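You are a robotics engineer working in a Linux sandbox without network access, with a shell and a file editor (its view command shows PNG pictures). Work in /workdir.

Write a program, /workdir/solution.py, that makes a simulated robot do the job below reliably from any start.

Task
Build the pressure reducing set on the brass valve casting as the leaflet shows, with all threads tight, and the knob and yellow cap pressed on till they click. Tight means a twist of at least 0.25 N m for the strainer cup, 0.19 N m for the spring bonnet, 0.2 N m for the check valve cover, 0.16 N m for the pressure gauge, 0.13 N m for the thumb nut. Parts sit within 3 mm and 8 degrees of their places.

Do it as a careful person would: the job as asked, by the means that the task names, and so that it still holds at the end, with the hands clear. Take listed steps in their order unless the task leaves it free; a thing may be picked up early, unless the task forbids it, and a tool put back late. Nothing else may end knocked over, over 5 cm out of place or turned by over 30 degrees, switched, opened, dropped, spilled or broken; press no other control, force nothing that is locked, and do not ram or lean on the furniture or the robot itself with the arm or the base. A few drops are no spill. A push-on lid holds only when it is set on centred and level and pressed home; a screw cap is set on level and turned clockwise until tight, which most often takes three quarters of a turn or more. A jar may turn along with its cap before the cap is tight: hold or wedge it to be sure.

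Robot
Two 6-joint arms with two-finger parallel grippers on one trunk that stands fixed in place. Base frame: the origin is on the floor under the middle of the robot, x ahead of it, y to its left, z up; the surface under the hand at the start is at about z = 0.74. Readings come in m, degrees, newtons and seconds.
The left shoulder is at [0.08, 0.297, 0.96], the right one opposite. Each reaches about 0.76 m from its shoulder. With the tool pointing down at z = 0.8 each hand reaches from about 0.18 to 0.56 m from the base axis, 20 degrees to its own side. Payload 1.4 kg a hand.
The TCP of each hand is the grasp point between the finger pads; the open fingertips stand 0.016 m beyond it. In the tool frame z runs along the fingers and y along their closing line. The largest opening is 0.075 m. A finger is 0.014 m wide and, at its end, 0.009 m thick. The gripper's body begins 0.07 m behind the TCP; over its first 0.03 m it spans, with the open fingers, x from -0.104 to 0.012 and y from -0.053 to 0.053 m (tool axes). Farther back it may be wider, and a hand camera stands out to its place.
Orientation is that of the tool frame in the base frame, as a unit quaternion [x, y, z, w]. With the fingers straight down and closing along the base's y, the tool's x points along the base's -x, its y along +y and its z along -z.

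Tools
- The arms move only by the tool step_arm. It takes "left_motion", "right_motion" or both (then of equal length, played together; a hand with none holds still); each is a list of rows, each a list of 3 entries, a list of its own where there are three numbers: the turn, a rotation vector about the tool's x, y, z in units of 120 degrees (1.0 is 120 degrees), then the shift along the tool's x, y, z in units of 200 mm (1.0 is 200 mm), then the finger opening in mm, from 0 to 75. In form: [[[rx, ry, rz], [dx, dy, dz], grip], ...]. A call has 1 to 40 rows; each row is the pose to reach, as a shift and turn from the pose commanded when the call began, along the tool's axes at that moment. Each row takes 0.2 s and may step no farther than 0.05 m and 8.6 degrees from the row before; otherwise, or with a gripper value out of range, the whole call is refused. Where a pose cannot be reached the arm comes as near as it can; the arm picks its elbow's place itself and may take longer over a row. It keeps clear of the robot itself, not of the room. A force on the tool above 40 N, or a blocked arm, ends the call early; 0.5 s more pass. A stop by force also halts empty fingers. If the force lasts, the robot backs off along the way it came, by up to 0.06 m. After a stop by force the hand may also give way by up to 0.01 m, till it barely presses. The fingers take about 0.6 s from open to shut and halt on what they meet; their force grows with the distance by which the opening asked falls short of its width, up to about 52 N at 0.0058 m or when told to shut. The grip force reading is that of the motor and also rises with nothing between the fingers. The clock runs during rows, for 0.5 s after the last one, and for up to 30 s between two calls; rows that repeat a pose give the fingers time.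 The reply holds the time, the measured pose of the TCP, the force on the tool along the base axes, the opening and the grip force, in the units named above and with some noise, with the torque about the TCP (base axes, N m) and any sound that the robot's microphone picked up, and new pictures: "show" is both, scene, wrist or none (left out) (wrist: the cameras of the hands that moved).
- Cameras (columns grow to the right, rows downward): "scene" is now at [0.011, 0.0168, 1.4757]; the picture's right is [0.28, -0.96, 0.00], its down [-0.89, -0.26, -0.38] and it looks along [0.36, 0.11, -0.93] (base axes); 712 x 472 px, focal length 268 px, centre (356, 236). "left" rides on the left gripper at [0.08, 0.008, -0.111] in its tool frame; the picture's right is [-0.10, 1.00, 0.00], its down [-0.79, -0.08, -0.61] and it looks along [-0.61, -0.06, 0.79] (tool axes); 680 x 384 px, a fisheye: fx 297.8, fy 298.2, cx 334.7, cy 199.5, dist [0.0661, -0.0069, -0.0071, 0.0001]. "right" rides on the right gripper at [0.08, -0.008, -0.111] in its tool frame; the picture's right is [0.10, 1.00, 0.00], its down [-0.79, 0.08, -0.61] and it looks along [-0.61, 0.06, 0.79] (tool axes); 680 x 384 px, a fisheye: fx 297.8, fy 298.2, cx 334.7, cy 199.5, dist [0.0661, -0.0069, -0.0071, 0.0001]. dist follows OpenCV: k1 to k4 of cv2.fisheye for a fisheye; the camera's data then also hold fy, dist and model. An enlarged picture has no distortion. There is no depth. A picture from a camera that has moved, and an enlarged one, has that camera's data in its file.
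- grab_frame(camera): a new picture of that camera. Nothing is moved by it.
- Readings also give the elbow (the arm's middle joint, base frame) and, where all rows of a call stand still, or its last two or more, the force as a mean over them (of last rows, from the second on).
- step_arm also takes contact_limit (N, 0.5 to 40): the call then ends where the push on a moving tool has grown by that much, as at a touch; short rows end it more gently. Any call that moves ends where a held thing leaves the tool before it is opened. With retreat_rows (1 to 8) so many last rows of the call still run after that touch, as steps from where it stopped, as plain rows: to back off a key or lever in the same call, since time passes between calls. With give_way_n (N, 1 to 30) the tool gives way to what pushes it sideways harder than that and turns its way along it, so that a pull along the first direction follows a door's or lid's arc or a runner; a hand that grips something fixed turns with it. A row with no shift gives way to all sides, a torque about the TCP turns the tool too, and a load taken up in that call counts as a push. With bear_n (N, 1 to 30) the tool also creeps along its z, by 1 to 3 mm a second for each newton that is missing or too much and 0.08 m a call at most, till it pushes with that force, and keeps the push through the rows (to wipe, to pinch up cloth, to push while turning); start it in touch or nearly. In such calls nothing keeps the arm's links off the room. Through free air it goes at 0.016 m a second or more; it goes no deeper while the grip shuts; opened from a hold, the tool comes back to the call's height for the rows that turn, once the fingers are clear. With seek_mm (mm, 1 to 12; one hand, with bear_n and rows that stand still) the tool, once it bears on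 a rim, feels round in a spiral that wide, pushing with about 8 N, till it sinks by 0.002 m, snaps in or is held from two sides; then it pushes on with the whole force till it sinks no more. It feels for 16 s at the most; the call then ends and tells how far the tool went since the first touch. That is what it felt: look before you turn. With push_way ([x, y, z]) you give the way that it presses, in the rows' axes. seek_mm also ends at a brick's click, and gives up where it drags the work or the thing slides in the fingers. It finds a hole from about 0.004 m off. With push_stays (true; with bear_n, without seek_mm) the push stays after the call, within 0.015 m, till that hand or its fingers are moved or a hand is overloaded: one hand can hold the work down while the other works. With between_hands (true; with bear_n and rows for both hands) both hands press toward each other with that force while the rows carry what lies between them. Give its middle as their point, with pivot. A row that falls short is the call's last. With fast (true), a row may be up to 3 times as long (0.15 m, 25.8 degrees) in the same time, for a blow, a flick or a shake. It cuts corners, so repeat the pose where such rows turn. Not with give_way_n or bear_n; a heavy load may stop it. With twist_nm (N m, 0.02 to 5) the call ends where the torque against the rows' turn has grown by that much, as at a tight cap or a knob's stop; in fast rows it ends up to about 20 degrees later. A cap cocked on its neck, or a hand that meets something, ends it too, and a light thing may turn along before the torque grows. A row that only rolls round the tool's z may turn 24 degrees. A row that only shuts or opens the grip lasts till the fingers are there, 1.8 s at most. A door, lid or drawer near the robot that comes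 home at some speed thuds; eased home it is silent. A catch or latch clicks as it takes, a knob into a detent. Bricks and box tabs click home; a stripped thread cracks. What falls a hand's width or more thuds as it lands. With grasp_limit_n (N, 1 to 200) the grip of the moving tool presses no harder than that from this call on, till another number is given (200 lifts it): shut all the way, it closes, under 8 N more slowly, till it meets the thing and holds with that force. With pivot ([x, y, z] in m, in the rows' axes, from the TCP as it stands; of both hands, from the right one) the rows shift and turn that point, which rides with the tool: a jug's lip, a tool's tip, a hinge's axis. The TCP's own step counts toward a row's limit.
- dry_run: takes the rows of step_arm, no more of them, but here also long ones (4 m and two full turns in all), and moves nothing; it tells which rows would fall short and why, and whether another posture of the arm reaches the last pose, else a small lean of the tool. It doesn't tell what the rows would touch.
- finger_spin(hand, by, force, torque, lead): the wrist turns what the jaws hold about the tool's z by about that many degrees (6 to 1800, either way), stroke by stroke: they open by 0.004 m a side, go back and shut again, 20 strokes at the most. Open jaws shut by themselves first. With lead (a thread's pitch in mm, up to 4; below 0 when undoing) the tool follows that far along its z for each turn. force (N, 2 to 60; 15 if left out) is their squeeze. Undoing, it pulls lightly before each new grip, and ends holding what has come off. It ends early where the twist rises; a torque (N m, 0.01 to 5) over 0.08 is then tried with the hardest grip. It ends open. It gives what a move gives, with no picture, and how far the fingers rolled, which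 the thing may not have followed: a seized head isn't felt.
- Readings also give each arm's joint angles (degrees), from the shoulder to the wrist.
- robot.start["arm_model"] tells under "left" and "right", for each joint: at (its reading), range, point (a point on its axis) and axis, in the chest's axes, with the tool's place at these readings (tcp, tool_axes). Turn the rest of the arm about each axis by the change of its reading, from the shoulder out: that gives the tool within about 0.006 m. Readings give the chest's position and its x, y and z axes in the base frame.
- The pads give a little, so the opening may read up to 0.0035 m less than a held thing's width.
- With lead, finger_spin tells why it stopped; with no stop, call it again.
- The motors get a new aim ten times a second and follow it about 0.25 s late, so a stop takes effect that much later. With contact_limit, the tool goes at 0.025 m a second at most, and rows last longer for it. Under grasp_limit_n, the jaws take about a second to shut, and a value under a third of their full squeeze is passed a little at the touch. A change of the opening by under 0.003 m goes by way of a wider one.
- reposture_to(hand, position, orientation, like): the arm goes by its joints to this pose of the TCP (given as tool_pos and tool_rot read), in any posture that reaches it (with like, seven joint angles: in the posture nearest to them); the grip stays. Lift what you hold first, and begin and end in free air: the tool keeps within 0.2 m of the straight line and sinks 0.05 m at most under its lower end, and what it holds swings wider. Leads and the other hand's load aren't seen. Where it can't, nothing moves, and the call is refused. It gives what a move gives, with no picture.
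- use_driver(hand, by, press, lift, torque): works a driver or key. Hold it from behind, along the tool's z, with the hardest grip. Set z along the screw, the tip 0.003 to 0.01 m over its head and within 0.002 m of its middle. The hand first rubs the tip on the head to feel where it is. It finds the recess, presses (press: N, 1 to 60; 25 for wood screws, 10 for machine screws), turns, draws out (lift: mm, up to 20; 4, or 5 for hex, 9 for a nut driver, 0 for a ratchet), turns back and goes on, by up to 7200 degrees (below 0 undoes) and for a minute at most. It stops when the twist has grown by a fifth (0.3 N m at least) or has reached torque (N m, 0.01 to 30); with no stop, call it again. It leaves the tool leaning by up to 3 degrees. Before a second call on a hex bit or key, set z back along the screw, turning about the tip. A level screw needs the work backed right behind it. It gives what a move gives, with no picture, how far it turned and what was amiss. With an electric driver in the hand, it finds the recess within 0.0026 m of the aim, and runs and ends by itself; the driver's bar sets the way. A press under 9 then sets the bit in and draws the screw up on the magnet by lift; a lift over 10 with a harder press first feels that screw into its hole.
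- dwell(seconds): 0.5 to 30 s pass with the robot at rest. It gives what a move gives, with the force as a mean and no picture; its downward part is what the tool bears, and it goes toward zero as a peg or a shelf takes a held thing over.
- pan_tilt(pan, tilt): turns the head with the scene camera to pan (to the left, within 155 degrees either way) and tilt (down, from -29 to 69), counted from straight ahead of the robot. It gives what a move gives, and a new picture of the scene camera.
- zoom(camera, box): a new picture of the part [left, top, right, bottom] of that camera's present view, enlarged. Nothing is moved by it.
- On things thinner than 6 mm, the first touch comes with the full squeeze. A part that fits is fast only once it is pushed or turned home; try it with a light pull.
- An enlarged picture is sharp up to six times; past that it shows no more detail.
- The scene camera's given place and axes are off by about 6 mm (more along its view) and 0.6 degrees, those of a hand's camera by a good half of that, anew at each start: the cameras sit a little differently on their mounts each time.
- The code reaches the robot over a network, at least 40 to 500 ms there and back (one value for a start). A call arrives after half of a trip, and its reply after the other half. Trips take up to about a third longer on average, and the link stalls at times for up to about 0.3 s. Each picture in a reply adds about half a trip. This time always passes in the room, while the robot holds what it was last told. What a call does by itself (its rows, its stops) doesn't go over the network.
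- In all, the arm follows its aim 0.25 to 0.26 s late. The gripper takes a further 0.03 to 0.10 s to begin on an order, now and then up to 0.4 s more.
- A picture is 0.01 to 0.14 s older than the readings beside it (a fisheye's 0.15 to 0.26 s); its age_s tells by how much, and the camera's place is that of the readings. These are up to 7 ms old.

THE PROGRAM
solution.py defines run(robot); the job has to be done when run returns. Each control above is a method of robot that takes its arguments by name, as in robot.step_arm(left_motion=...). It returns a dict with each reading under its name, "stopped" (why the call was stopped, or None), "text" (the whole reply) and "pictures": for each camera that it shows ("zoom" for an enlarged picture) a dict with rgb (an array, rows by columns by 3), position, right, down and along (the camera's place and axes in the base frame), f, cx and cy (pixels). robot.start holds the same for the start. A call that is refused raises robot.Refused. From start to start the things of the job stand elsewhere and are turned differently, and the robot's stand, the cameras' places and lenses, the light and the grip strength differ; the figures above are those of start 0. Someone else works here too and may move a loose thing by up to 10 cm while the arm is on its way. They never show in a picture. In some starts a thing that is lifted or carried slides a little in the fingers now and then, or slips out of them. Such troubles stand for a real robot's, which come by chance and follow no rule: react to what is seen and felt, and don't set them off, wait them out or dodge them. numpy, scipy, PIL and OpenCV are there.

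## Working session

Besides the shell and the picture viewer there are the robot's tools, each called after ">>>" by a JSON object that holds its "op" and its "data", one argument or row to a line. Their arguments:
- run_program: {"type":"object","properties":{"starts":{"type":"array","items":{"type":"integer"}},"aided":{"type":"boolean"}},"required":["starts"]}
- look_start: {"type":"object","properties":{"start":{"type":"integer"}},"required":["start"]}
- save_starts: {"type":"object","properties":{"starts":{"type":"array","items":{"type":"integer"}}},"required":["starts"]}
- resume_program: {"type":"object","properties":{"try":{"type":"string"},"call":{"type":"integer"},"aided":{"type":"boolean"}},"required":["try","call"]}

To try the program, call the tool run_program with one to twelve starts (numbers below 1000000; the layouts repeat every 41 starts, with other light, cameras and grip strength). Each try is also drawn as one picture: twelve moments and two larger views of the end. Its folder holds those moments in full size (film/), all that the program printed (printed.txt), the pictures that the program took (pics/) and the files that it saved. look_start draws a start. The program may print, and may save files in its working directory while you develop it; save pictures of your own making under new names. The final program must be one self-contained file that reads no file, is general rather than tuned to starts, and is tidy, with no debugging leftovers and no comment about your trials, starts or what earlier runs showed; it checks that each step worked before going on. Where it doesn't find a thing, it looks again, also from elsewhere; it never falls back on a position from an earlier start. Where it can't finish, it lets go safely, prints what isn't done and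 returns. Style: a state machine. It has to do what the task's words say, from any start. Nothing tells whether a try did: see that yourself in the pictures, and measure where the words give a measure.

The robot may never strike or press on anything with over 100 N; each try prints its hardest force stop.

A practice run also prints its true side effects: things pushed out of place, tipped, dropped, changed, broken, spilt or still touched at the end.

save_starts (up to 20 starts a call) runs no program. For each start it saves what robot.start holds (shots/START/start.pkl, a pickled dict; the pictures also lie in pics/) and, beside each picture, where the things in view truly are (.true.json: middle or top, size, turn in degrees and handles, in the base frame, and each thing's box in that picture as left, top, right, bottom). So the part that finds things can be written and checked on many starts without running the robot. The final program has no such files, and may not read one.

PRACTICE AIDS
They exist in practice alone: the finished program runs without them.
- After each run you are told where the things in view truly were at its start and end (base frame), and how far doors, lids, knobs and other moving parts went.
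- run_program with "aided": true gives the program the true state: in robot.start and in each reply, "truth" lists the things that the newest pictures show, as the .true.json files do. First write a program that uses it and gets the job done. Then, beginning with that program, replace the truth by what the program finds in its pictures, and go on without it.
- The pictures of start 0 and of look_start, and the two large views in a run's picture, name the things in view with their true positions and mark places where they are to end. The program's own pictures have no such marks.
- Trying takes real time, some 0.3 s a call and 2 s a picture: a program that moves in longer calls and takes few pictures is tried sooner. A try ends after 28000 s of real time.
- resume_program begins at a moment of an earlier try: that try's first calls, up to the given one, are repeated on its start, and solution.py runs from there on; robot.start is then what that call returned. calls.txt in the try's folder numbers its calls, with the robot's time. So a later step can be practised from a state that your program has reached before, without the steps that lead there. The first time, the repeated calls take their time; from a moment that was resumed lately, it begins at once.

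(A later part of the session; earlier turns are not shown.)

```bash
cd /workdir; cat src/e_kit.py src/f_hand.py src/g_plan.py src/h_rig.py
```

```text
# ---------------------------------------------------------------- the kit

MAT, WOOD, BRASS, BLACK, WHITE, GREY, STEEL, BLUE, GREEN, YELLOW, ORANGE, RED, CLEAR = range(13)
ALONG_X = rot([0, np.pi / 2, 0])


def ring(inner, outer, height, colour):
    return Lathe([(inner, 0, colour), (outer, 0), (outer, height), (inner, height)])


SHAPES = {
    "cup seal": ring(18, 21.5, 3.6, BLACK),
    "strainer mesh": Lathe([(9.3, 0, WHITE), (11.6, 0), (11.6, 5.3, GREY), (11.6, 54.7, WHITE), (11.6, 60),
                            (9.3, 60, BLACK)]),
    "strainer cup": Lathe([(18, 0, BLACK), (21.6, 0), (21.6, 14), (19.3, 14, CLEAR), (19.3, 55), (16.5, 61), (0, 61),
                           (0, 57), (15.5, 57), (15.5, 14, BLACK), (18, 14)]),
    "reducer cartridge": Lathe([(0, 0, BLUE), (11, 0), (11, 16), (6, 16, BRASS), (6, 31.7), (4.8, 33), (0, 33)]),
    "diaphragm": Lathe([(6.4, 0, BLACK), (18, 0), (18, 3), (10, 3, STEEL), (10, 12.3), (9, 13.2), (6.4, 13.2)]),
    "slip ring": ring(14.6, 17.9, 10, WHITE),
    "coil spring": ring(10.2, 13.2, 40, GREEN),
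    "spring plate": Lathe([(0, 0, BRASS), (9.2, 0), (9.2, 6), (13.6, 6), (13.6, 9), (6, 9), (6, 18), (5, 19), (0, 19)]),
    "spring bonnet": Lathe([(22.5, 0, BLACK), (25.3, 0), (25.3, 16.7), (23.5, 18.8), (18.3, 18.8), (18.3, 60.4),
                            (17, 62), (8, 62, BRASS), (8, 71.7), (6.8, 73), (0, 73), (0, 58, BLACK), (14.5, 58),
                            (14.5, 14), (22.5, 14)]),
    "setting knob": Lathe([(8.3, 0, GREEN), (17, 0), (17, 15.9), (15, 18), (0, 18), (0, 10), (8.3, 10)]),
    "fibre washer": ring(13.3, 16.5, 3.2, ORANGE),
    "check valve": Lathe([(0, 0, WHITE), (10, 0), (10, 22), (7, 22, GREY), (7, 35.4), (0, 35.4)]),
    "check valve cover": Lathe([(13.5, 0, BRASS), (16.5, 0), (16.5, 11.4), (15.5, 12.5), (10.9, 12.5), (10.9, 21),
                                (12.6, 21), (12.6, 26), (11.9, 27.4), (0, 27.4), (0, 23), (8, 23), (8, 10),
                                (13.5, 10)]),
    "pressure gauge": Lathe([(0, 0, BRASS), (6.6, 0), (6.6, 14), (9.6, 14), (9.6, 23, BLACK), (18.5, 23), (20.3, 24.2),
                             (20.3, 41), (18.4, 42, WHITE), (0, 42)]),
    "test point cap": Lathe([(5.2, 0, YELLOW), (8.1, 0), (8.1, 15.5), (7, 17), (0, 17), (0, 11), (5.2, 11)]),
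    "thumb nut": Lathe([(3.5, 0, BRASS), (6, 0), (6, 4.8), (9.4, 4.8), (9.4, 13.8), (3.5, 13.8)]),
    "stop lever": Group(Block((-8.9, -7.4, 0), (-4.85, 7.4, 8), STEEL), Block((4.85, -7.4, 0), (8.9, 7.4, 8), STEEL),
                        Block((-4.85, -7.4, 0), (4.85, -3.5, 8), STEEL), Block((-4.85, 3.5, 0), (4.85, 7.4, 8), STEEL),
                        Block((8.9, -7.4, 4.5), (24, 7.4, 8), STEEL), Block((24, -8.3, 2), (55.5, 8.3, 11.5), RED)),
}

PORTS = {"stem": -113, "strainer": -57, "reducer": 3, "check": 57, "test": 88, "gauge": 122}


def port(name, *profile):
    return Lathe([(0, 14, BRASS), *profile]), (PORTS[name] * MM, 0, 0)


CASTING = Group(
    port("stem", (17, 14), (19.5, 25), (10, 39), (10, 47.3), (3, 47.3), (3, 64.3), (1.9, 65.4), (0, 65.4)),
    port("strainer", (19, 14), (22, 30), (22, 42.2), (17.4, 42.2), (17.4, 54.5), (16.5, 55.5), (13.8, 55.5),
         (12.5, 54.2), (12.5, 37), (0, 37)),
    port("reducer", (21, 14), (24, 30), (24, 53.6), (21.4, 53.6), (21.4, 64.3), (20.6, 65.2), (19.2, 65.2),
         (18.4, 64.2), (18.4, 53.4), (12.8, 53.4), (11.8, 52.4), (11.8, 37), (0, 37)),
    port("check", (14, 14), (16.3, 30), (16.3, 50), (12.9, 50), (12.9, 60.7), (12.1, 61.5), (11.4, 61.5), (10.3, 60.4),
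         (10.3, 37), (0, 37)),
    port("test", (8.4, 14), (8.4, 45), (4.6, 45), (4.6, 54.2), (3.6, 55.4), (0, 55.4)),
    port("gauge", (10.4, 14), (10.4, 51.5), (8.1, 51.5), (6.8, 50.4), (6.8, 37), (0, 37)),
    (Lathe([(0, 0, BRASS), (12.8, 0), (12.8, 13), (19.3, 13), (19.3, 25), (16.3, 25), (16.3, 299), (19.3, 299),
            (19.3, 311), (12.8, 311), (12.8, 324), (0, 324)]), (-0.161, 0, 0.0215), ALONG_X),
    *[Block((s - 10.3, -36, 0), (s + 10.3, 36, 6), BRASS) for s in (-57, 97)],
    Block((-117.4, -3.1, 47), (-108.6, 3.1, 55), BRASS), Block((-147, -4.3, 38), (-140, 4.3, 49), BRASS))


class Kind:
    """What is known of a part; heights are in mm above the casting's feet.

    seat: where its foot ends up. mouth: where its foot can first catch on something.
    start: where its foot is when it is let go, or when turning or pressing begins.
    tip: how far above its foot the fingertips hold it for fitting. fix: how it is made fast.
    """

    def __init__(self, name, port, seat, start, mouth, tip, fix=None, torque=0.0, pitch=1.5, either_way=False):
        self.name, self.shape, self.port = name, SHAPES[name], PORTS[port] * MM
        self.seat, self.start, self.mouth, self.tip = seat * MM, start * MM, mouth * MM, tip * MM
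        self.fix, self.torque, self.pitch, self.either_way = fix, torque, pitch * MM, either_way
        self.round = isinstance(self.shape, Lathe)

    @cached_property
    def points(self):
        return skin_of(self.shape, 1.5 * MM)[0]

    @cached_property
    def colours(self):
        return skin_of(self.shape, 1.5 * MM)[2]

    @cached_property
    def height(self):
        return self.points[:, 2].max()

    @cached_property
    def diameter(self):
        return 2 * self.points[:, 1].max()


KINDS = {kind.name: kind for kind in (
    Kind("cup seal", "strainer", 42, 43, 55.5, 0, either_way=True),
    Kind("strainer mesh", "strainer", 37, 38, 55.5, 38, either_way=True),
    Kind("strainer cup", "strainer", 46, 50.5, 55.5, 36, "screw", 0.25),
    Kind("reducer cartridge", "reducer", 37, 41, 53.5, 25),
    Kind("diaphragm", "reducer", 53, 60, 70, 6.5),
    Kind("slip ring", "reducer", 57, 60.5, 65, 5.5, either_way=True),
    Kind("coil spring", "reducer", 57, 58, 68, 22, either_way=True),
    Kind("spring plate", "reducer", 91, 91.5, 97, 10.5),
    Kind("spring bonnet", "reducer", 53, 57.7, 65, 40, "screw", 0.19),
    Kind("setting knob", "reducer", 115, 118, 126, 3, "click"),
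    Kind("fibre washer", "check", 49, 50.5, 61.5, 0, either_way=True),
    Kind("check valve", "check", 37, 40, 61.5, 26),
    Kind("check valve cover", "check", 53, 57.3, 61.5, 4, "screw", 0.2),
    Kind("test point cap", "test", 44, 47, 55.4, 8, "click"),
    Kind("pressure gauge", "gauge", 40, 44, 51.5, 27, "screw", 0.16),
    Kind("stop lever", "stem", 48, 49, 65.6, 1),
    Kind("thumb nut", "stem", 56, 62, 65.6, 6, "screw", 0.13, pitch=1.0))}


def peg(x, y, radius, height):
    return Solid(Lathe([(0, 0, WOOD), (radius, 0), (radius, height), (0, height)]), (x * MM, y * MM, 0))


PEGS = [peg(100, 140, 12, 10), peg(-38, 140, 19, 13), peg(-38, 70, 14, 10), peg(-38, -70, 14, 13),
        peg(30, 70, 14, 11), peg(100, -140, 11, 13),
        Solid(Block((-116, 14, 0), (-88, 26, 10), WOOD)), Solid(Block((-116, 62, 0), (-88, 69, 10), WOOD))]
SOCKETS = {name: Solid(SHAPES[name], np.array(place) * MM, rot_z(np.pi / 2)) for name, place in (
    ("strainer mesh", (100, 140, 10)), ("cup seal", (-38, 140, 10)), ("diaphragm", (-38, 70, 10)),
    ("fibre washer", (-38, -70, 10)), ("stop lever", (-102, 20, 6)))}
LEAFLET = Hull([(x, y, z) for x, z in ((-4, 0), (-4, 6), (120, 275), (170, 275), (170, 0)) for y in (-218, 218)])


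# ---------------------------------------------------------------- the gripper

FINGERTIP = 16.5 * MM
FINGER_OUTLINE = np.array([[(5.4, 6.5, -3.2), (5.4, 3.3, 14.8)], [(5.4, 0, 14.8), (-5.0, 0, 14.8)],
                           [(-5.0, 0, 14.8), (-23.2, 0.5, -3.2)]]) * MM


def finger(side):
    """One finger in the tool frame, with its pad on the plane y = 0."""
    levels = [(15.5, -5.2, 3.4), (-5, -25, 7), (-36, -56, 22), (-50, -92, 28), (-62, -92, 28)]
    return Group(*[Hull([(x, side * y, z) for z, back, thick in pair for x in (5.6, back) for y in (0, thick)])
                   for pair in zip(levels, levels[1:])])


FINGERS = {side: finger(side) for side in (-1, 1)}
PALM = Hull(list(itertools.product((-107, 15), (-56, 56), (-102, -60))))


def fingers_at(p, R, width):
    """The fingers' pieces for a tool pose and an opening in mm."""
    return [Solid(piece.shape, p + R[:, 1] * side * width * MM / 2, R)
            for side, group in FINGERS.items() for piece in group.pieces]


def find_mount(view, width):
    """The camera's true place in the tool frame, from a picture of the open fingers in that frame."""
    share = np.linspace(0.12, 0.88, 14)[:, None]
    line = np.concatenate([a + share * (b - a) for a, b in FINGER_OUTLINE]) + [0, width * MM / 2, 0]
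    along = np.repeat(unit(FINGER_OUTLINE[:, 1] - FINGER_OUTLINE[:, 0]), len(share), 0)
    image, pixels = tone(view, 2.0), []
    shifts = np.stack(np.meshgrid(*[np.arange(-70, 71, 2)] * 2), -1).reshape(-1, 1, 2)
    for mirror in ([1, 1, 1], [1, -1, 1]):
        guess = view.project(line * mirror)
        normals = 2 * unit(view.project((line + 1e-4 * along) * mirror) - guess)[:, ::-1] * [1, -1]
        contrast = norm(sample(image, guess + shifts + normals) - sample(image, guess + shifts - normals))
        pixels.append(guess + shifts[np.minimum(contrast, 1.2).mean(1).argmax()])
    points, tangents = (np.r_[v, v * [1, -1, 1]] for v in (line, along))
    p = gauss_newton(lambda p: (view.posed(p, view.R).project(points) - np.concatenate(pixels)).ravel(),
                     view.p, np.full(3, 1e-5))[0]
    p, met, _ = fit_edges(lambda _: [(lambda p: (view.posed(p, view.R), points), tangents, None)],
                          p, [4 * MM] * 3, np.array([1, 0.6, 0.4]) * MM)
    return p if met > 0.6 and norm(p - view.p) < 14 * MM else None


# ---------------------------------------------------------------- room for the gripper

FINGER_BULK = np.array([(-62, -94, 30), (-50, -94, 30), (-36, -58, 23), (-5, -26, 9), (16.5, -5.4, 5)])


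def box_outline(low, high, spacing):
    return Block(low, high, BLACK).skin(spacing * MM)[0]


HAND_BULK = np.concatenate([box_outline((-107, -56, -102), (15, 56, -60), 7),
                            box_outline((-80, -36, -180), (-8, 36, -102), 9),
                            box_outline((15, -34, -145), (108, 34, -86), 8)])


@lru_cache(maxsize=64)
def gripper_cloud(shut, opened):
    """Points in the tool frame that cover the gripper while it shuts; the openings are in mm."""
    points = []
    for z in np.r_[16.5:-8:-2.5, -10:-62:-6]:
        back, thick = (np.interp(z, FINGER_BULK[:, 0], FINGER_BULK[:, k]) for k in (1, 2))
        spacing, inner, outer = 3 if z > -8 else 7, shut / 2, opened / 2 + thick
        xs, ys = (np.linspace(a, b, int((b - a) / spacing) + 2) for a, b in ((back, 5.6), (inner, outer)))
        points += [(x, side * y, z) for x in xs for y in ys for side in (-1, 1)
                   if z > 16 or x in (back, 5.6) or y in (inner, outer)]
    return np.r_[np.array(points) * MM, HAND_BULK]


def placed(cloud, p, R):
    """A cloud of points at each of several poses."""
    return p[..., None, :] + cloud @ np.swapaxes(R, -1, -2)


def cells_of(points):
    cells = np.rint((points[..., :2] - MAP_ORIGIN) / MM).astype(np.int32)
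    return np.clip(cells[..., 0], 0, MAP_SHAPE[0] - 1), np.clip(cells[..., 1], 0, MAP_SHAPE[1] - 1)


class Terrain:
    """The heights of everything on the bench; the gripper always comes from above."""

    MARGINS = np.array([1.5, 3, 6, 10]) * MM

    def __init__(self, floor, solids):
        self.floor, self.things, self.levels = floor, np.zeros(MAP_SHAPE, np.float32), {}
        for solid in solids:
            points = solid.skin(1.5 * MM)[0]
            np.maximum.at(self.things, cells_of(points), points[:, 2].astype(np.float32))

    def overlap(self, points, margin):
        """How far each cloud of points would have to rise to keep a margin from things."""
        if margin not in self.levels:
            reach = int(margin / MM + 0.6)
            level = np.maximum(self.floor, self.things + np.float32(0.7 * margin))
            level = cv2.dilate(level, np.ones((2 * round(0.42 * reach) + 1,) * 2, np.uint8))
            self.levels[margin] = cv2.dilate(level, cv2.getStructuringElement(cv2.MORPH_CROSS, (3, 3)),
                                             iterations=reach - round(0.42 * reach))
        return np.max(self.levels[margin][cells_of(points)] - points[..., 2], -1)

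    def crowding(self, points):
        """The cost of a cloud's nearness to things; endless where it would touch them."""
        cost = np.inf
        for margin, lower in zip(self.MARGINS, (6, 2.5, 0.6, 0)):
            if self.overlap(points, margin) > 0.6 * MM:
                break
            cost = lower
        return cost


def best_first(nodes, limit=40.0):
    """Yields options by rising cost from (cost, node) pairs.

    A node that can be called is only worked out when its turn comes; it gives more such pairs,
    whose costs add to its own.
    """
    heap, count, spent = [], itertools.count(), 0.0
    while True:
        for cost, node in nodes:
            if spent + cost < limit:
                heapq.heappush(heap, (spent + cost, next(count), node))
        if not heap:
            return
        spent, _, node = heapq.heappop(heap)
        nodes = node() if callable(node) else ()
        if not callable(node):
            node.cost = spent
            yield node


LEAN_LIMITS = (-48 * DEG, 36 * DEG)


def tool_turn(yaw, lean=0.0):
    """The tool pointing down; a lean below zero lowers its camera side."""
    return rot_z(yaw) @ rot([0, lean, 0]) @ DOWN


def pad_contact(kind, lean, point, depth):
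    """The width at which the pads meet a part, and the length along which they touch it.

    The point of the part lies between the pads at this depth from the fingertips.
    """
    local = (kind.points - point) @ tool_turn(0, lean) + UP * (FINGERTIP - depth)
    back = np.interp(local[:, 2] / MM, FINGER_BULK[:, 0], FINGER_BULK[:, 1]) * MM
    between = kind.points[(local[:, 2] < FINGERTIP) & (local[:, 0] < 5.4 * MM) & (local[:, 0] > back)]
    if not len(between):
        return 0.0, 0.0
    half = np.abs(between[:, 1]).max()
    touched = between[np.abs(between[:, 1]) > half - 0.3 * MM]
    if kind.round:
        touched = touched[np.abs(touched[:, 0]) < 2 * MM]
    return 2 * half, np.ptp(touched[:, 2]) if len(touched) else 0.0


@lru_cache(maxsize=None)
def pinches(kind, lean, final):
    """Ways to hold a part with the tool leaning against its axis: (cost, point, depth, width)."""
    if not kind.round:
        options = [(np.array([x, 0, 5]) * MM, 4 * MM, cost) for x, cost in ((30, 0), (0, 9 if final else 1))]
    elif final:
        options = [(UP * (kind.tip + 2 * MM), 2 * MM, 0)]
    else:
        options = [(UP * h, depth, abs(h - kind.height / 2) / (20 * MM))
                   for h in np.arange(2 * MM, kind.height, 2 * MM) for depth in np.array([2, 5, 9]) * MM]
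    found = []
    for point, depth, cost in options:
        width, length = pad_contact(kind, lean, point, depth)
        if final or length > 1.5 * MM:
            found.append((cost + 3 * np.exp(-length / (5 * MM)) * (not final) + 0.5 * (depth < 3 * MM),
                          point, depth, width))
    kept = []
    for option in sorted(found, key=lambda option: option[0]):
        if all(norm(option[1] - other[1]) > 5 * MM or option[2] != other[2] for other in kept):
            kept.append(option)
    return kept[:6]


class Stance:
    """A hand's pose in taking or leaving a part, with the openings in mm."""

    def __init__(self, arm, p, R, width, opening, lean=0.0):
        self.arm, self.p, self.R, self.width, self.opening, self.lean = arm, p, R, width, opening, lean
        self.cost = 0.0


def strain(arm, p, R):
    """The cost of poses near the end of an arm's reach, or with the wrist rolled far."""
    q = inverse(arm.hand, p, R) - arm.model.x[:6]
    room = joint_room(q)
    return np.where(room > 0.7 * DEG, 3 * np.exp(-np.abs(room) / (4 * DEG)) + 0.3 * np.abs(q[..., 5]), np.inf)


def blocked_view(terrain, arm, p, R, target):
    """Whether something stands between the hand's camera and a point."""
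    eye = p + R @ arm.mount_p
    sight = target + (eye - target)[..., None, :] * np.linspace(0.1, 0.9, 24)[:, None]
    return terrain.overlap(sight, 6 * MM) > 0


class GraspSearch:
    """The ways to take one part where it lies."""

    def __init__(self, kind, part, terrain):
        self.kind, self.part, self.terrain = kind, part, terrain
        self.own = Terrain(np.float32(0), [part])

    def at_lean(self, arms, lean, final=False):
        """Grasps with the tool at this lean against the part's axis."""
        R = self.part.R @ np.array([tool_turn(turn, lean) for turn in
                                    np.arange(0, 360, 7.5 if self.kind.round else 180) * DEG])
        pitch = np.arctan2(R[:, 2, 0], -R[:, 2, 2])
        sound = (np.abs(R[:, 2, 1]) < 0.3) & (pitch > LEAN_LIMITS[0] - 3 * DEG) & (pitch < LEAN_LIMITS[1] + 3 * DEG)
        R, tilt = R[sound], np.abs(pitch[sound]) / (30 * DEG) + 5 * np.abs(R[sound, 2, 1])
        for cost, point, depth, width in pinches(self.kind, lean, final) if sound.any() else ():
            p = self.part.at(point) - R[:, :, 2] * (FINGERTIP - depth)
            for arm in arms:
                costs = cost + tilt + strain(arm, p, R)
                costs += 2 * blocked_view(self.terrain, arm, p + UP * 0.04, R, self.part.middle + UP * 5 * MM)
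                for k in np.flatnonzero(np.isfinite(costs)):
                    yield costs[k], partial(self.openings, arm, p[k], R[k], round(width / MM), lean)

    def openings(self, arm, p, R, width, lean):
        for opening in {min(w, 74) for w in (width + 8, width + 16, round(self.kind.diameter / MM) + 14)}:
            cost = self.terrain.crowding(placed(gripper_cloud(width, opening), p, R))
            if np.isfinite(cost):
                cost += self.own.crowding(placed(gripper_cloud(opening, opening), p, R)) / 2
                yield cost + opening * 1e-3, Stance(arm, p, R, width, opening, lean)


def rest_pitch(lean, quarters):
    """The tool's pitch for putting down a part held at this lean, and how far the part must then tip.

    The part is to rest so many quarter turns from upright.
    """
    wishes = wrap(lean + np.array([-1, 1]) * quarters * np.pi / 2)
    pitches = np.clip(wishes, *LEAN_LIMITS)
    best = np.argmin(np.abs(wishes - pitches) + 0.01 * np.abs(pitches))
    return pitches[best], abs(wishes[best] - pitches[best])


def places(arm, held, width, quarters, terrain, spots, afterwards=lambda p, R: 0):
    """The ways to put down what a hand holds; afterwards gives the cost of the part's resting poses."""
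    pitch = rest_pitch(np.arctan2(-held.axis[0], -held.axis[2]), quarters)[0]
    R = np.array([tool_turn(yaw, pitch) for yaw in np.arange(0, 360, 15) * DEG])
    cloud = np.r_[gripper_cloud(round(width), min(round(width) + 12, 75)), held.skin(3 * MM)[0]]

    def crowding(p, R):
        yield 2 * terrain.crowding(placed(cloud, p, R)), Stance(arm, p, R, width, min(width + 12, OPEN))

    for cost, spot in spots[arm.hand]:
        p = spot - (R @ held.middle) * [1, 1, 0] - UP * np.min(cloud @ R[0, 2])
        for k, total in enumerate(cost + strain(arm, p, R) + afterwards(p + R @ held.p, R @ held.R)):
            yield total, partial(crowding, p[k], R[k])


# ---------------------------------------------------------------- cameras and arms together

HOME = {"left": np.array([0.30, 0.36, 0.97]), "right": np.array([0.30, -0.38, 0.97])}
HEAD_POSES = ((0, 62), (-6, 58), (6, 66))


class Rig:
    """The robot with its cameras, calibrated against the bench."""

    def __init__(self, robot):
        self.robot = robot
        self.arms = {hand: Arm(robot, hand) for hand in SIDE}
        self.head_poses = itertools.cycle(HEAD_POSES)
        self.head = self.rise = self.tilt = self.board = self.mat = None

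    def swing(self, hand, p, R):
        """A quick move high above the bench."""
        arm = self.arms[hand]
        arm.play_path([arm.solve(p, R)], fast=True)

    def zoom(self, camera, wide, point, half):
        centre = np.clip(wide.project(point), half, wide.size - half)
        reply = self.robot.zoom(camera=camera, box=np.r_[centre - half, centre + half].tolist())
        return View(reply["pictures"]["zoom"])

    def head_views(self):
        """The head camera's picture and enlarged tiles of it, taken with both arms out of the way."""
        for hand, side in SIDE.items():
            self.swing(hand, np.array([0.1, 0.6 * side, 1.0]), tool_turn(60 * DEG * side))
        if not self.board:
            self.head = dict(zip(("pan", "tilt"), next(self.head_poses)))
        wide = View(self.robot.pan_tilt(**self.head)["pictures"]["scene"])
        tiles = [self.zoom("scene", wide, np.array([x, y, 0.76]), wide.size / 12)
                 for x in (0.25, 0.43, 0.62) for y in (0.40, 0.14, -0.12, -0.38)]
        for hand in SIDE:
            self.swing(hand, HOME[hand], tool_turn(0))
        if not self.board:
            self.board, self.rise, self.tilt = fit_board(tiles)
        wide, *tiles = (view.posed(view.p + UP * self.rise, self.tilt @ view.R) for view in (wide, *tiles))
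        self.mat = self.mat or MatMap(tiles)
        return wide, tiles

    def hand_view(self, hand, searches=(5, 3)):
        """A wide picture from a hand; tells too whether it refined what is known of that hand's pose."""
        arm = self.arms[hand]
        arm.rest()
        raw = View(self.robot.grab_frame(camera=hand)["pictures"][hand])
        guess = arm.place_camera(raw)
        located = self.mat.locate(guess, searches)
        if located:
            arm.learn(guess, *located)
        return arm.place_camera(raw), bool(located)

    def hand_zoom(self, hand, point, half):
        """An enlarged picture round a point."""
        arm = self.arms[hand]
        arm.rest()
        p, R = arm.pose
        wide = arm.camera.posed(p + R @ arm.mount_p, R @ arm.mount_R)
        return arm.place_camera(self.zoom(hand, wide, point, np.clip(half * wide.scale(point), 57, 190)))

    def find_fingers(self, hand):
        arm = self.arms[hand]
        p, R = arm.pose
        view = self.hand_zoom(hand, p + R[:, 2] * 5 * MM, 0.062)
        mount = find_mount(view.posed(arm.mount_p, R.T @ view.R), arm.width)
        if mount is not None:
            arm.mount_p = mount
        return mount is not None

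    def calibrate(self, hand):
        """Finds where the hand's camera sits, and where the hand truly is, from pictures of fingers and mat."""
        side, found, fingers = SIDE[hand], 0, False
        stops = ((0.38, 0.40, 0.96, 0, 0), (0.36, 0.36, 0.95, 70, 0), (0.38, 0.30, 0.95, -70, 0),
                 (0.44, 0.30, 0.96, 0, -25), (0.33, 0.08, 0.95, -40, 0), (0.33, 0.44, 0.96, 30, -10),
                 (0.40, 0.20, 0.95, 30, 0), (0.36, 0.42, 0.95, -35, 0))
        for count, (x, y, z, yaw, pitch) in enumerate(stops):
            if count >= 5 and found >= 3 and fingers:
                break
            self.swing(hand, np.array([x, y * side, z]), tool_turn(yaw * side * DEG, pitch * DEG))
            fingers = fingers or self.find_fingers(hand)
            found += self.hand_view(hand, (36, 8, 3) if found < 3 else (14, 5, 3))[1]
        self.swing(hand, HOME[hand], tool_turn(0))
        if not (found and fingers):
            raise Trouble(f"the {hand} hand's camera could not be calibrated")
```

```bash
cd /workdir; cat src/i_find.py
```

```text
# ---------------------------------------------------------------- telling things by colour and outline

MAT_MIDDLE, MAT_REACH = np.array([0.43, 0, TABLE_Z]), np.array([0.23, 0.5, 1])
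DIRECTIONS, EDGE_WORTH = 8, 4
BARE_WOOD = np.float32([32, -14, 60])

# Each material's colours as (share, three mean hues, their spreads) in hundredths; wood's are relative to its grain.
PALETTE = {
    MAT: [(80, -1, 0, 3, 5, 5, 22), (20, 2, -2, -33, 5, 5, 23)],
    WOOD: [(60, 1, 0, 0, 3, 4, 10), (18, 8, -7, -22, 5, 6, 22), (20, 18, -18, -65, 8, 9, 33),
           (2, -7, 10, 8, 5, 6, 17)],
    BRASS: [(41, 38, -30, 14, 5, 6, 26), (18, 28, -4, 35, 9, 16, 36), (18, 44, -45, -1, 5, 8, 25),
            (14, 28, -35, -67, 15, 11, 33), (5, 32, -14, -140, 10, 12, 25), (5, 55, -67, -19, 7, 12, 33)],
    BLACK: [(58, 23, 15, -53, 5, 6, 45), (28, 24, 6, -101, 11, 6, 40), (15, 42, -10, -88, 9, 10, 51)],
    WHITE: [(65, 22, 16, 69, 5, 6, 26), (23, 24, 6, 28, 6, 6, 35), (12, 36, -6, 26, 5, 6, 27)],
    GREY: [(57, 20, 16, 30, 5, 6, 33), (43, 32, 0, 9, 6, 8, 27)],
    STEEL: [(57, 22, 16, 64, 5, 6, 23), (28, 33, 3, -47, 7, 8, 56), (15, 44, -20, -8, 5, 7, 34)],
    BLUE: [(37, 1, 55, -47, 19, 17, 47), (32, -50, 80, -10, 16, 14, 21), (31, -40, 84, -77, 16, 10, 35)],
    GREEN: [(40, -67, -51, -61, 25, 11, 34), (37, -59, -34, 12, 13, 7, 26), (23, -87, -50, 8, 7, 6, 20)],
    YELLOW: [(49, 22, -36, 55, 5, 25, 19), (33, 50, -136, -32, 8, 30, 30), (18, 36, -109, 36, 6, 29, 27)],
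    ORANGE: [(76, 60, -26, 32, 11, 6, 20), (24, 92, -47, -35, 13, 11, 29)],
    RED: [(61, 98, 8, 13, 20, 5, 19), (39, 126, -13, -36, 31, 12, 34)],
    CLEAR: [(64, 16, 17, 54, 5, 5, 26), (36, 18, 11, -4, 6, 5, 24)],
}


def mat_colour(view):
    pixels = np.stack(np.meshgrid(*[np.arange(0, n, 4) for n in view.size]), -1)
    mat = mat_mask(view.rgb)[::4, ::4] & np.all(np.abs(view.on_plane(pixels, TABLE_Z) - MAT_MIDDLE) < MAT_REACH, -1)
    if mat.sum() < 30:
        raise Trouble("the bench mat is not in view")
    return np.median(view.rgb[::4, ::4][mat], 0).astype(np.float32) + 6


def plan_view(wide, tiles, low, high, z, step):
    """Pictures from one camera joined into a view straight down, with a pixel to each step at height z.

    Its colours are given in units of the mat's colour; they are zero where nothing is seen.
    """
    grid = plane_grid(low, np.rint((high - low)[:2] / step).astype(int), step, z)
    base = warp(wide.rgb.astype(np.float32) + 6, wide, grid)
    base[~shrink(base[..., 0] > 5.9, 3)] = 0
    total, weight = base.copy(), np.ones(grid.shape[:2], np.float32)
    for tile in tiles:
        corners = (tile.on_plane(tile.size * np.array([[0, 0], [0, 1], [1, 0], [1, 1]]), z) - low)[:, :2] / step
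        part = tuple(slice(max(int(a), 0), max(int(b), 0)) for a, b in zip(corners.min(0), corners.max(0)))
        if min(weight[part].shape) < 20:
            continue
        feather = cv2.distanceTransform(np.pad(np.ones(tile.size[::-1] - 6, np.uint8), 3), cv2.DIST_L1, 3)
        smooth = blur(tile.rgb.astype(np.float32) + 6, 0.35 * step * tile.scale(grid[part].mean((0, 1))))
        image = warp(np.dstack([smooth, np.minimum(feather, 40)]), tile, grid[part])
        image, inside = image[..., :3], image[..., 3]
        own, other = image[inside > 0][::7], base[part][inside > 0][::7]
        sound = (np.maximum(own, other).max(-1) < 245) & (np.minimum(own, other).min(-1) > 30)
        if sound.sum() > 100:
            gain = np.median(other[sound] / own[sound], 0)
            trust = inside ** 2 * min(gain.mean(), 1.5) ** 4
            total[part] += image * gain * trust[..., None]
            weight[part] += trust
    cy, cx = (wide.p - low)[:2] / step
    return View(dict(rgb=total / weight[..., None] / mat_colour(wide), position=wide.p, right=[0, 1, 0],
                     down=[1, 0, 0], along=-UP, f=(wide.p[2] - z) / step, cx=cx, cy=cy))


def hues(rgb):
    """Redness, blueness and lightness, in hundredths of log scales."""
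    return np.log(rgb + 1e-3) @ np.float32([[100, 0, 30], [-100, -100, 50], [0, 100, 20]])


def grain(hue, on_board, pace):
    """The hues of the bare board, which change across its grain and hardly along it."""
    if on_board.sum() < 100 * pace:
        return BARE_WOOD
    usual = np.clip(np.median(hue[on_board][::5], 0), BARE_WOOD - [16, 16, 45], BARE_WOOD + [16, 20, 60])
    relative = (np.clip(hue - usual, [-16, -20, -25], [16, 22, 35]) * on_board[..., None] * 3 + 128).astype(np.uint8)
    narrow = cv2.medianBlur(np.ascontiguousarray(relative[:, ::pace]), 9)
    return usual + (cv2.resize(narrow, hue.shape[1::-1]).astype(np.float32) - 128) / 3


def likelihood(hue, material):
    layers, total = np.moveaxis(hue, -1, 0).astype(np.float32, order="C"), 0
    for share, *row in PALETTE[material]:
        distance = sum(np.square((layer - mean) / spread) for layer, mean, spread in zip(layers, row[:3], row[3:]))
        total = total + share * 630 / (row[3] * row[4] * row[5]) * np.exp(-0.5 * np.minimum(distance, 60))
    return total


@lru_cache(maxsize=None)
def aspect(shape, distance, polar, around):
    """What an eye sees of a shape: skin points with their colours and areas, and edges with their tangents."""
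    solid = Solid(shape)
    eye = solid.middle + distance * (np.sin(polar) * heading(around) + np.cos(polar) * UP)
    spacing = np.clip(solid.size / 14, 1.2 * MM, 3 * MM)
    points, normals, colours = solid.skin(spacing)
    facing = np.sum(normals * unit(eye - points), 1)
    seen = facing > 0.15
    seen[seen] = ~solid.hides(points[seen], eye)
    rims, tangents = solid.edges(eye, spacing)
    worth = np.r_[facing[seen] * (spacing / MM) ** 2, np.full(len(rims), EDGE_WORTH * spacing / MM)]
    return np.r_[points[seen], rims], colours[seen], tangents, worth.astype(np.float32)


def seen_from(solid, eye):
    """The solid's aspect in the base frame."""
    sight = (eye - solid.middle) @ solid.R
    polar, around, turn = angle_between(sight, UP), azimuth(sight), solid.R
    if isinstance(solid.shape, Lathe):
        polar, around, turn = round(polar / 0.1) * 0.1, 0, turn @ rot_z(around)
    else:
        polar, around = round(polar / 0.2) * 0.2, round(around / 0.3) * 0.3
    points, colours, tangents, worth = aspect(solid.shape, 0.75 if norm(sight) > 0.35 else 0.18, polar, around)
    return solid.p + points @ turn.T, colours, tangents @ turn.T, worth


def tipped(tilts):
    """Turns that tip a round part by these angles, in a coarse ring of directions."""
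    return [rot(heading(around) * tilt) for tilt in tilts
            for around in np.linspace(0, 2 * np.pi, 1 + int(15 * abs(np.sin(tilt))), endpoint=False)]


@lru_cache(maxsize=None)
def rests(kind):
    """The ways in which a part can lie on level ground."""
    if not kind.round:
        return [rot_z(yaw * DEG) @ rot([roll * DEG, 0, 0]) for yaw in range(0, 360, 15) for roll in (0, 90, 180, 270)]
    outline = np.r_[kind.shape.starts, kind.shape.starts * [-1, 1]]
    hull = outline[cv2.convexHull(np.float32(outline / MM), returnPoints=False).ravel()]
    tilts = {round(abs(azimuth(side)), 3) for side in np.roll(hull, -1, 0) - hull if norm(side) > 6 * MM}
    return tipped(sorted(tilt for tilt in tilts if tilt < 1.6 or not kind.either_way))


class Sighting:
    """How a solid fits a picture: its score, how well colours and edges agree, and how much of it is in view."""

    def __init__(self, solid, values, shown, worth, edge):
        self.solid, self.score, self.shown = solid, values @ worth, shown @ worth / worth.sum()
        self.colour, self.outline = (values[part] @ worth[part] / ((0.75 * shown[part] + 0.25) @ worth[part])
                                     for part in (~edge, edge))
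        self.quality = np.clip(self.colour + 0.9, 0, 1.7) * np.clip(self.outline, 0, 0.7)


class Evidence:
    """For each pixel of a plan view, how much speaks for each material and for an edge in each direction.

    The mat's layer tells instead whether the pixel is seen and not yet explained, the wood's whether it is bare.
    """

    SCALE = 40

    def __init__(self, view, board):
        self.view, self.board = view, board
        self.per_mm = view.f[0] / (view.p[2] - BOARD_Z) * MM
        corner, following = view.on_plane([[0, 0], [0, 1]], TABLE_Z)
        self.ground = plane_grid(corner, view.size[::-1], following[0] - corner[0], TABLE_Z)
        nearer = (view.p[2] - BOARD_Z) / (view.p[2] - TABLE_Z)
        raised = in_strips(lambda ground: board.outside(view.p + (ground - view.p) * nearer), self.ground)
        beyond = np.minimum(in_strips(board.outside, self.ground), raised)
        seen = shrink(np.pad(view.rgb[2:-2, 2:-2, 0] > 0, 2), 5)
        self.layers = np.zeros((*seen.shape, len(PALETTE) + DIRECTIONS), np.int8)
        self.weigh_colours(seen & (raised < -2 * MM), beyond)
        self.weigh_edges((np.abs(raised) < 1.5 * MM) | (np.abs(beyond) < 1.5 * MM))
        self.blank(~seen | (in_strips(board.in_work_area, self.ground) == 0))

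    def weigh_colours(self, on_board, beyond):
        hue = hues(self.view.rgb)
        wood = hue - grain(hue, on_board, round(10 * self.per_mm))
        for first in range(0, len(hue), 64):
            rows = slice(first, first + 64)
            odds = [likelihood((wood if material == WOOD else hue)[rows], material) for material in PALETTE]
            odds[WOOD] = odds[MAT] * (beyond[rows] > -4 * MM) + odds[WOOD] * (beyond[rows] < 4 * MM)
            rest = odds[WOOD] + 0.1 * sum(odds[2:]) + 0.2
            odds[BRASS] = odds[BRASS] + 0.3 * odds[WHITE] + 0.6 * odds[WOOD] * on_board[rows]
            for k, own in enumerate(odds):
                self.layers[rows, :, k] = np.clip(np.log((own + 0.1) / rest), -1.5, 1.5) * self.SCALE
            self.layers[rows, :, WOOD] = np.where(odds[WOOD] > 0.5 * rest, 1, -1)
        self.layers[..., MAT] = 1

    def weigh_edges(self, board_rim):
        image = blur(np.sqrt(90 * self.view.rgb), 0.5)
        image = np.dstack([cv2.Sobel(image, -1, *order, scale=1 / 8) for order in ((1, 0), (0, 1))])

        def slopes(strip):
            return np.stack([norm(strip[..., 3:] * np.float32(np.cos(a)) - strip[..., :3] * np.float32(np.sin(a)))
                             for a in np.arange(DIRECTIONS) * np.pi / DIRECTIONS])

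        steepest = in_strips(lambda strip: slopes(strip).max(0), image) + 1e-3
        usual = steepest ** 3 * (blur(steepest, 1.8) + 0.07)
        for first in range(0, len(image), 64):
            rows = slice(first, first + 64)
            weights = np.clip(slopes(image[rows]) ** 4 / usual[rows] - 0.6, -0.5, np.where(board_rim[rows], 0.25, 1))
            self.layers[rows, :, len(PALETTE):] = np.moveaxis(weights, 0, -1) * self.SCALE

    def blank(self, mask):
        self.layers[mask] = 0

    def claim(self, solid):
        """Takes a solid's outline out of the evidence."""
        mask = np.zeros(self.layers.shape[:2], np.uint8)
        for piece in solid.pieces():
            if isinstance(piece.shape, Hull):
                rays = unit(piece.at(piece.shape.corners) - self.view.p)
                rays[:, 2] = np.minimum(rays[:, 2], -0.1)
                outline = cv2.convexHull(np.rint(self.view.project(self.view.p + rays)).astype(np.int32))
                cv2.fillConvexPoly(mask, outline, 1)
            else:
                spots = np.rint(self.view.project(piece.skin(1.5 * MM)[0])).astype(int)
                spots = spots[self.view.shows(spots)]
                mask[spots[:, 1], spots[:, 0]] = 1
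        self.blank(grow(mask, 2 * round(2 * self.per_mm) + 1))

    def marks(self, solid):
        """The pixel, layer and worth of each point at which a solid is tested."""
        points, colours, tangents, worth = seen_from(solid, self.view.p)
        pixels = self.view.project(points)
        along = self.view.project(points[len(colours):] + 1e-4 * tangents) - pixels[len(colours):]
        direction = np.rint(azimuth(along.T) / np.pi * DIRECTIONS).astype(int) % DIRECTIONS
        return np.rint(pixels).astype(int), np.r_[colours, len(PALETTE) + direction], worth

    def values(self, pixels, layers):
        pixels = np.clip(pixels, 0, self.view.size - 1)
        return self.layers[pixels[..., 1], pixels[..., 0], layers]

    def judge(self, solid):
        pixels, layers, worth = self.marks(solid)
        return Sighting(solid, self.values(pixels, layers) / self.SCALE, self.values(pixels, MAT), worth,
                        layers >= len(PALETTE))

    def slide(self, solid, reach, step):
        """The best score of a solid as it slides over the picture by so many mm, and where its middle then shows."""
        pixels, layers, worth = self.marks(solid)
        offsets = np.arange(-int(reach / step), int(reach / step) + 1) * max(1, round(step * self.per_mm))
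        shifts = np.stack(np.meshgrid(offsets, offsets), -1).reshape(-1, 2)
        strides = np.array([1, self.view.size[0]]) * self.layers.shape[2]
        cells = (shifts @ strides)[:, None] + (np.clip(pixels, 0, self.view.size - 1) @ strides + layers)
        scores = self.layers.take(cells, mode="clip") @ worth / self.SCALE
        return scores.max(), self.view.project(solid.middle) + shifts[scores.argmax()]

    def rested(self, shape, R, pixel):
        """The shape at rest on the bench, with its middle showing at this pixel."""
        middle = ball_of(shape)[0]
        points = (skin_of(shape, 3 * MM)[0] - middle) @ R.T
        low = points[:, 2].min()
        points = points[points[:, 2] < low + BOARD_Z - TABLE_Z]
        heights = TABLE_Z - low + np.linspace(0, BOARD_Z - TABLE_Z, 15)
        middles = self.view.on_plane(pixel, heights[:, None])
        cloud = middles[:, None] + points
        sunk = np.max(np.minimum(BOARD_Z - cloud[..., 2], -self.board.outside(cloud)), 1)
        return Solid(shape, middles[np.argmax(sunk < np.where(heights < heights[-1], 1.5 * MM, 1))] - R @ middle, R)

    def climb(self, shape, R, pixel, free=False):
        """Shifts a shape and turns it, about the vertical or freely, to where it fits best."""
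        score, pixel = self.slide(self.rested(shape, R, pixel), 3, 1)
        step = min(8 * DEG, 5 * MM / ball_of(shape)[1]) if free or not isinstance(shape, Lathe) or abs(R[2, 2]) < 0.99 else 0
        while step > 0.8 * MM / ball_of(shape)[1]:
            was = score
            for axis, sign in itertools.product(R.T[:2] if free else [UP], (-1, 1)):
                turned = rot(axis * sign * step) @ R
                other, where = self.slide(self.rested(shape, turned, pixel), 2, 1)
                if other > score:
                    score, pixel, R = other, where, turned
            step *= 0.9 if score > was else 0.5
        score, pixel = self.slide(self.rested(shape, R, pixel), 1, 0.5)
        return self.judge(self.rested(shape, R, pixel))

    def sweep(self, shape, turns, pixel, reach, count):
        """The few best, and well distinct, among these turns of a shape, each with its pixel."""
        trials = [(*self.slide(self.rested(shape, R, pixel), reach, max(1.5, reach / 6)), R) for R in turns]
        axes, kept = np.s_[:, 2:] if isinstance(shape, Lathe) else np.s_[:], []
        for _, where, R in sorted(trials, key=lambda trial: -trial[0]):
            if len(kept) < count and all(np.abs(R - other)[axes].max() > 0.5 for other, _ in kept):
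                kept.append((R, where))
        return kept

    def search(self, kind, pixel, reach):
        """The best fit of a part within so many mm of a pixel; it lies level unless it plainly leans on something."""
        shape = kind.shape
        starts = self.sweep(shape, rests(kind), pixel, reach, 3)
        if kind.round and all(R[2, 2] < 0.99 for R, _ in starts):
            starts += self.sweep(shape, [np.eye(3)], pixel, reach, 1)
        fits = [self.climb(shape, R, where) for R, where in starts]
        level = max(fits, key=lambda seen: seen.score + abs(seen.score) * 0.04 * (seen.solid.axis[2] > 0.99))
        if not kind.round:
            return level
        pixel = self.view.project(level.solid.middle)
        propped = abs(self.board.outside(level.solid.middle)) < kind.diameter / 2 + 8 * MM
        starts = [(level.solid.R, pixel)] + self.sweep(shape, tipped(np.radians([20, 40]) if propped else []), pixel, 6, 1)
        leaning = max((self.climb(shape, R, where, True) for R, where in starts), key=lambda seen: seen.score)
        plain = leaning.score - level.score > abs(level.score) * (0.06 if propped else 0.25)
        return leaning if plain and angle_between(leaning.solid.axis, level.solid.axis) > 8 * DEG else level

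    def proposals(self, kind, tried):
        """The places not yet tried that hold most of a part's colours."""
        shares = np.bincount(kind.colours, minlength=len(PALETTE)) / len(kind.colours)
        size = int(1.5 * ball_of(kind.shape)[1] / MM * self.per_mm / 2) | 1
        vote = 0
        for k in np.flatnonzero(shares > 0.1):
            layer = np.clip(self.layers[::2, ::2, k] / np.float32(self.SCALE) + 0.9, 0, 1.5) * self.layers[::2, ::2, MAT]
            vote = vote + np.minimum(cv2.blur(layer, (size, size)), 1.5 * shares[k])
        sharp = cv2.blur((self.layers[::2, ::2, len(PALETTE):].max(-1) > self.SCALE / 2).astype(np.float32), (size, size))
        vote = blur(vote * np.minimum(sharp / 0.1, 1), 1 + size / 8)
        peaks = (vote > 0.06) & (vote >= cv2.dilate(vote, np.ones((size, size), np.uint8)))
        for pixel in np.argwhere(peaks)[np.argsort(-vote[peaks])][:, ::-1] * 2.0:
            if all(norm(pixel - other) > size / 2 for other in tried):
                tried.append(pixel)
                yield pixel

    def find(self, kinds, least=0.22):
        """Finds those of the parts that are in view, the plainest first, and claims them."""
        found, entries, tried = {}, [], {kind: [] for kind in kinds}
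        for count, needed in zip((2, 1, 3, 3), np.maximum((0.55, 0.4, 0.3, 0), least)):
            for kind in kinds:
                reach = int(0.5 * ball_of(kind.shape)[1] / MM) + 2
                for pixel in itertools.islice(self.proposals(kind, tried[kind]), count * (kind.name not in found)):
                    entries.append((self.search(kind, pixel, reach), kind))
            while entries := [(self.judge(seen.solid), kind) for seen, kind in entries if kind.name not in found]:
                seen, kind = max(entries, key=lambda entry: entry[0].score * max(entry[0].quality - needed, 0) ** 0.5)
                if seen.quality <= needed:
                    break
                found[kind.name] = seen
                self.claim(seen.solid)
        return found

    def match(self, layer, boxes, degrees):
        """Fits a pattern of boxes to a layer; gives the share met, the pixel and the yaw."""
        vote = cv2.resize(np.sign(layer).astype(np.float32), None, fx=0.25, fy=0.25, interpolation=cv2.INTER_AREA)
        origin = self.view.on_plane([1.5, 1.5], TABLE_Z)
        step = self.view.on_plane([1.5, 5.5], TABLE_Z)[0] - origin[0]
        share, place, yaw = match_pattern(vote, origin, step, boxes, degrees)
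        return share, self.view.project(at_height(place, TABLE_Z)), yaw

    def find_leaflet(self):
        boxes = [([0, -0.21], [0.06, 0.21], -1), ([-0.02, -0.21], [0, 0.21], 2),
                 ([0, 0.24], [0.03, 0.27], 2), ([0, -0.27], [0.03, -0.24], 2)]
        share, pixel, yaw = self.match(self.layers[..., WOOD], boxes, np.arange(-18, 19, 1.5))
        return Solid(LEAFLET, self.view.on_plane(pixel, TABLE_Z), rot_z(yaw)) if share > 0.4 else None

    def find_casting(self):
        _, pixel, yaw = self.match(self.layers[..., BRASS], [([-0.16, -0.018], [0.16, 0.018], 1)], range(0, 180, 3))
        fits = [self.follow(self.rested(CASTING, rot_z(turn), pixel), 24) for turn in (yaw, yaw + np.pi)]
        return max(fits, key=lambda seen: seen.score)

    def follow(self, solid, reach):
        """The best fit of a solid that may have slid by so many mm and turned a little."""
        return self.climb(solid.shape, solid.R, self.slide(solid, reach, 2)[1])

    def confirm(self, solid, reach=4):
        """The best fit of a solid close to where it is thought to be."""
        _, pixel = self.slide(solid, reach, 1)
        shift = self.view.on_plane(pixel, solid.middle[2]) - solid.middle
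        return self.judge(Solid(solid.shape, solid.p + shift, solid.R))
```

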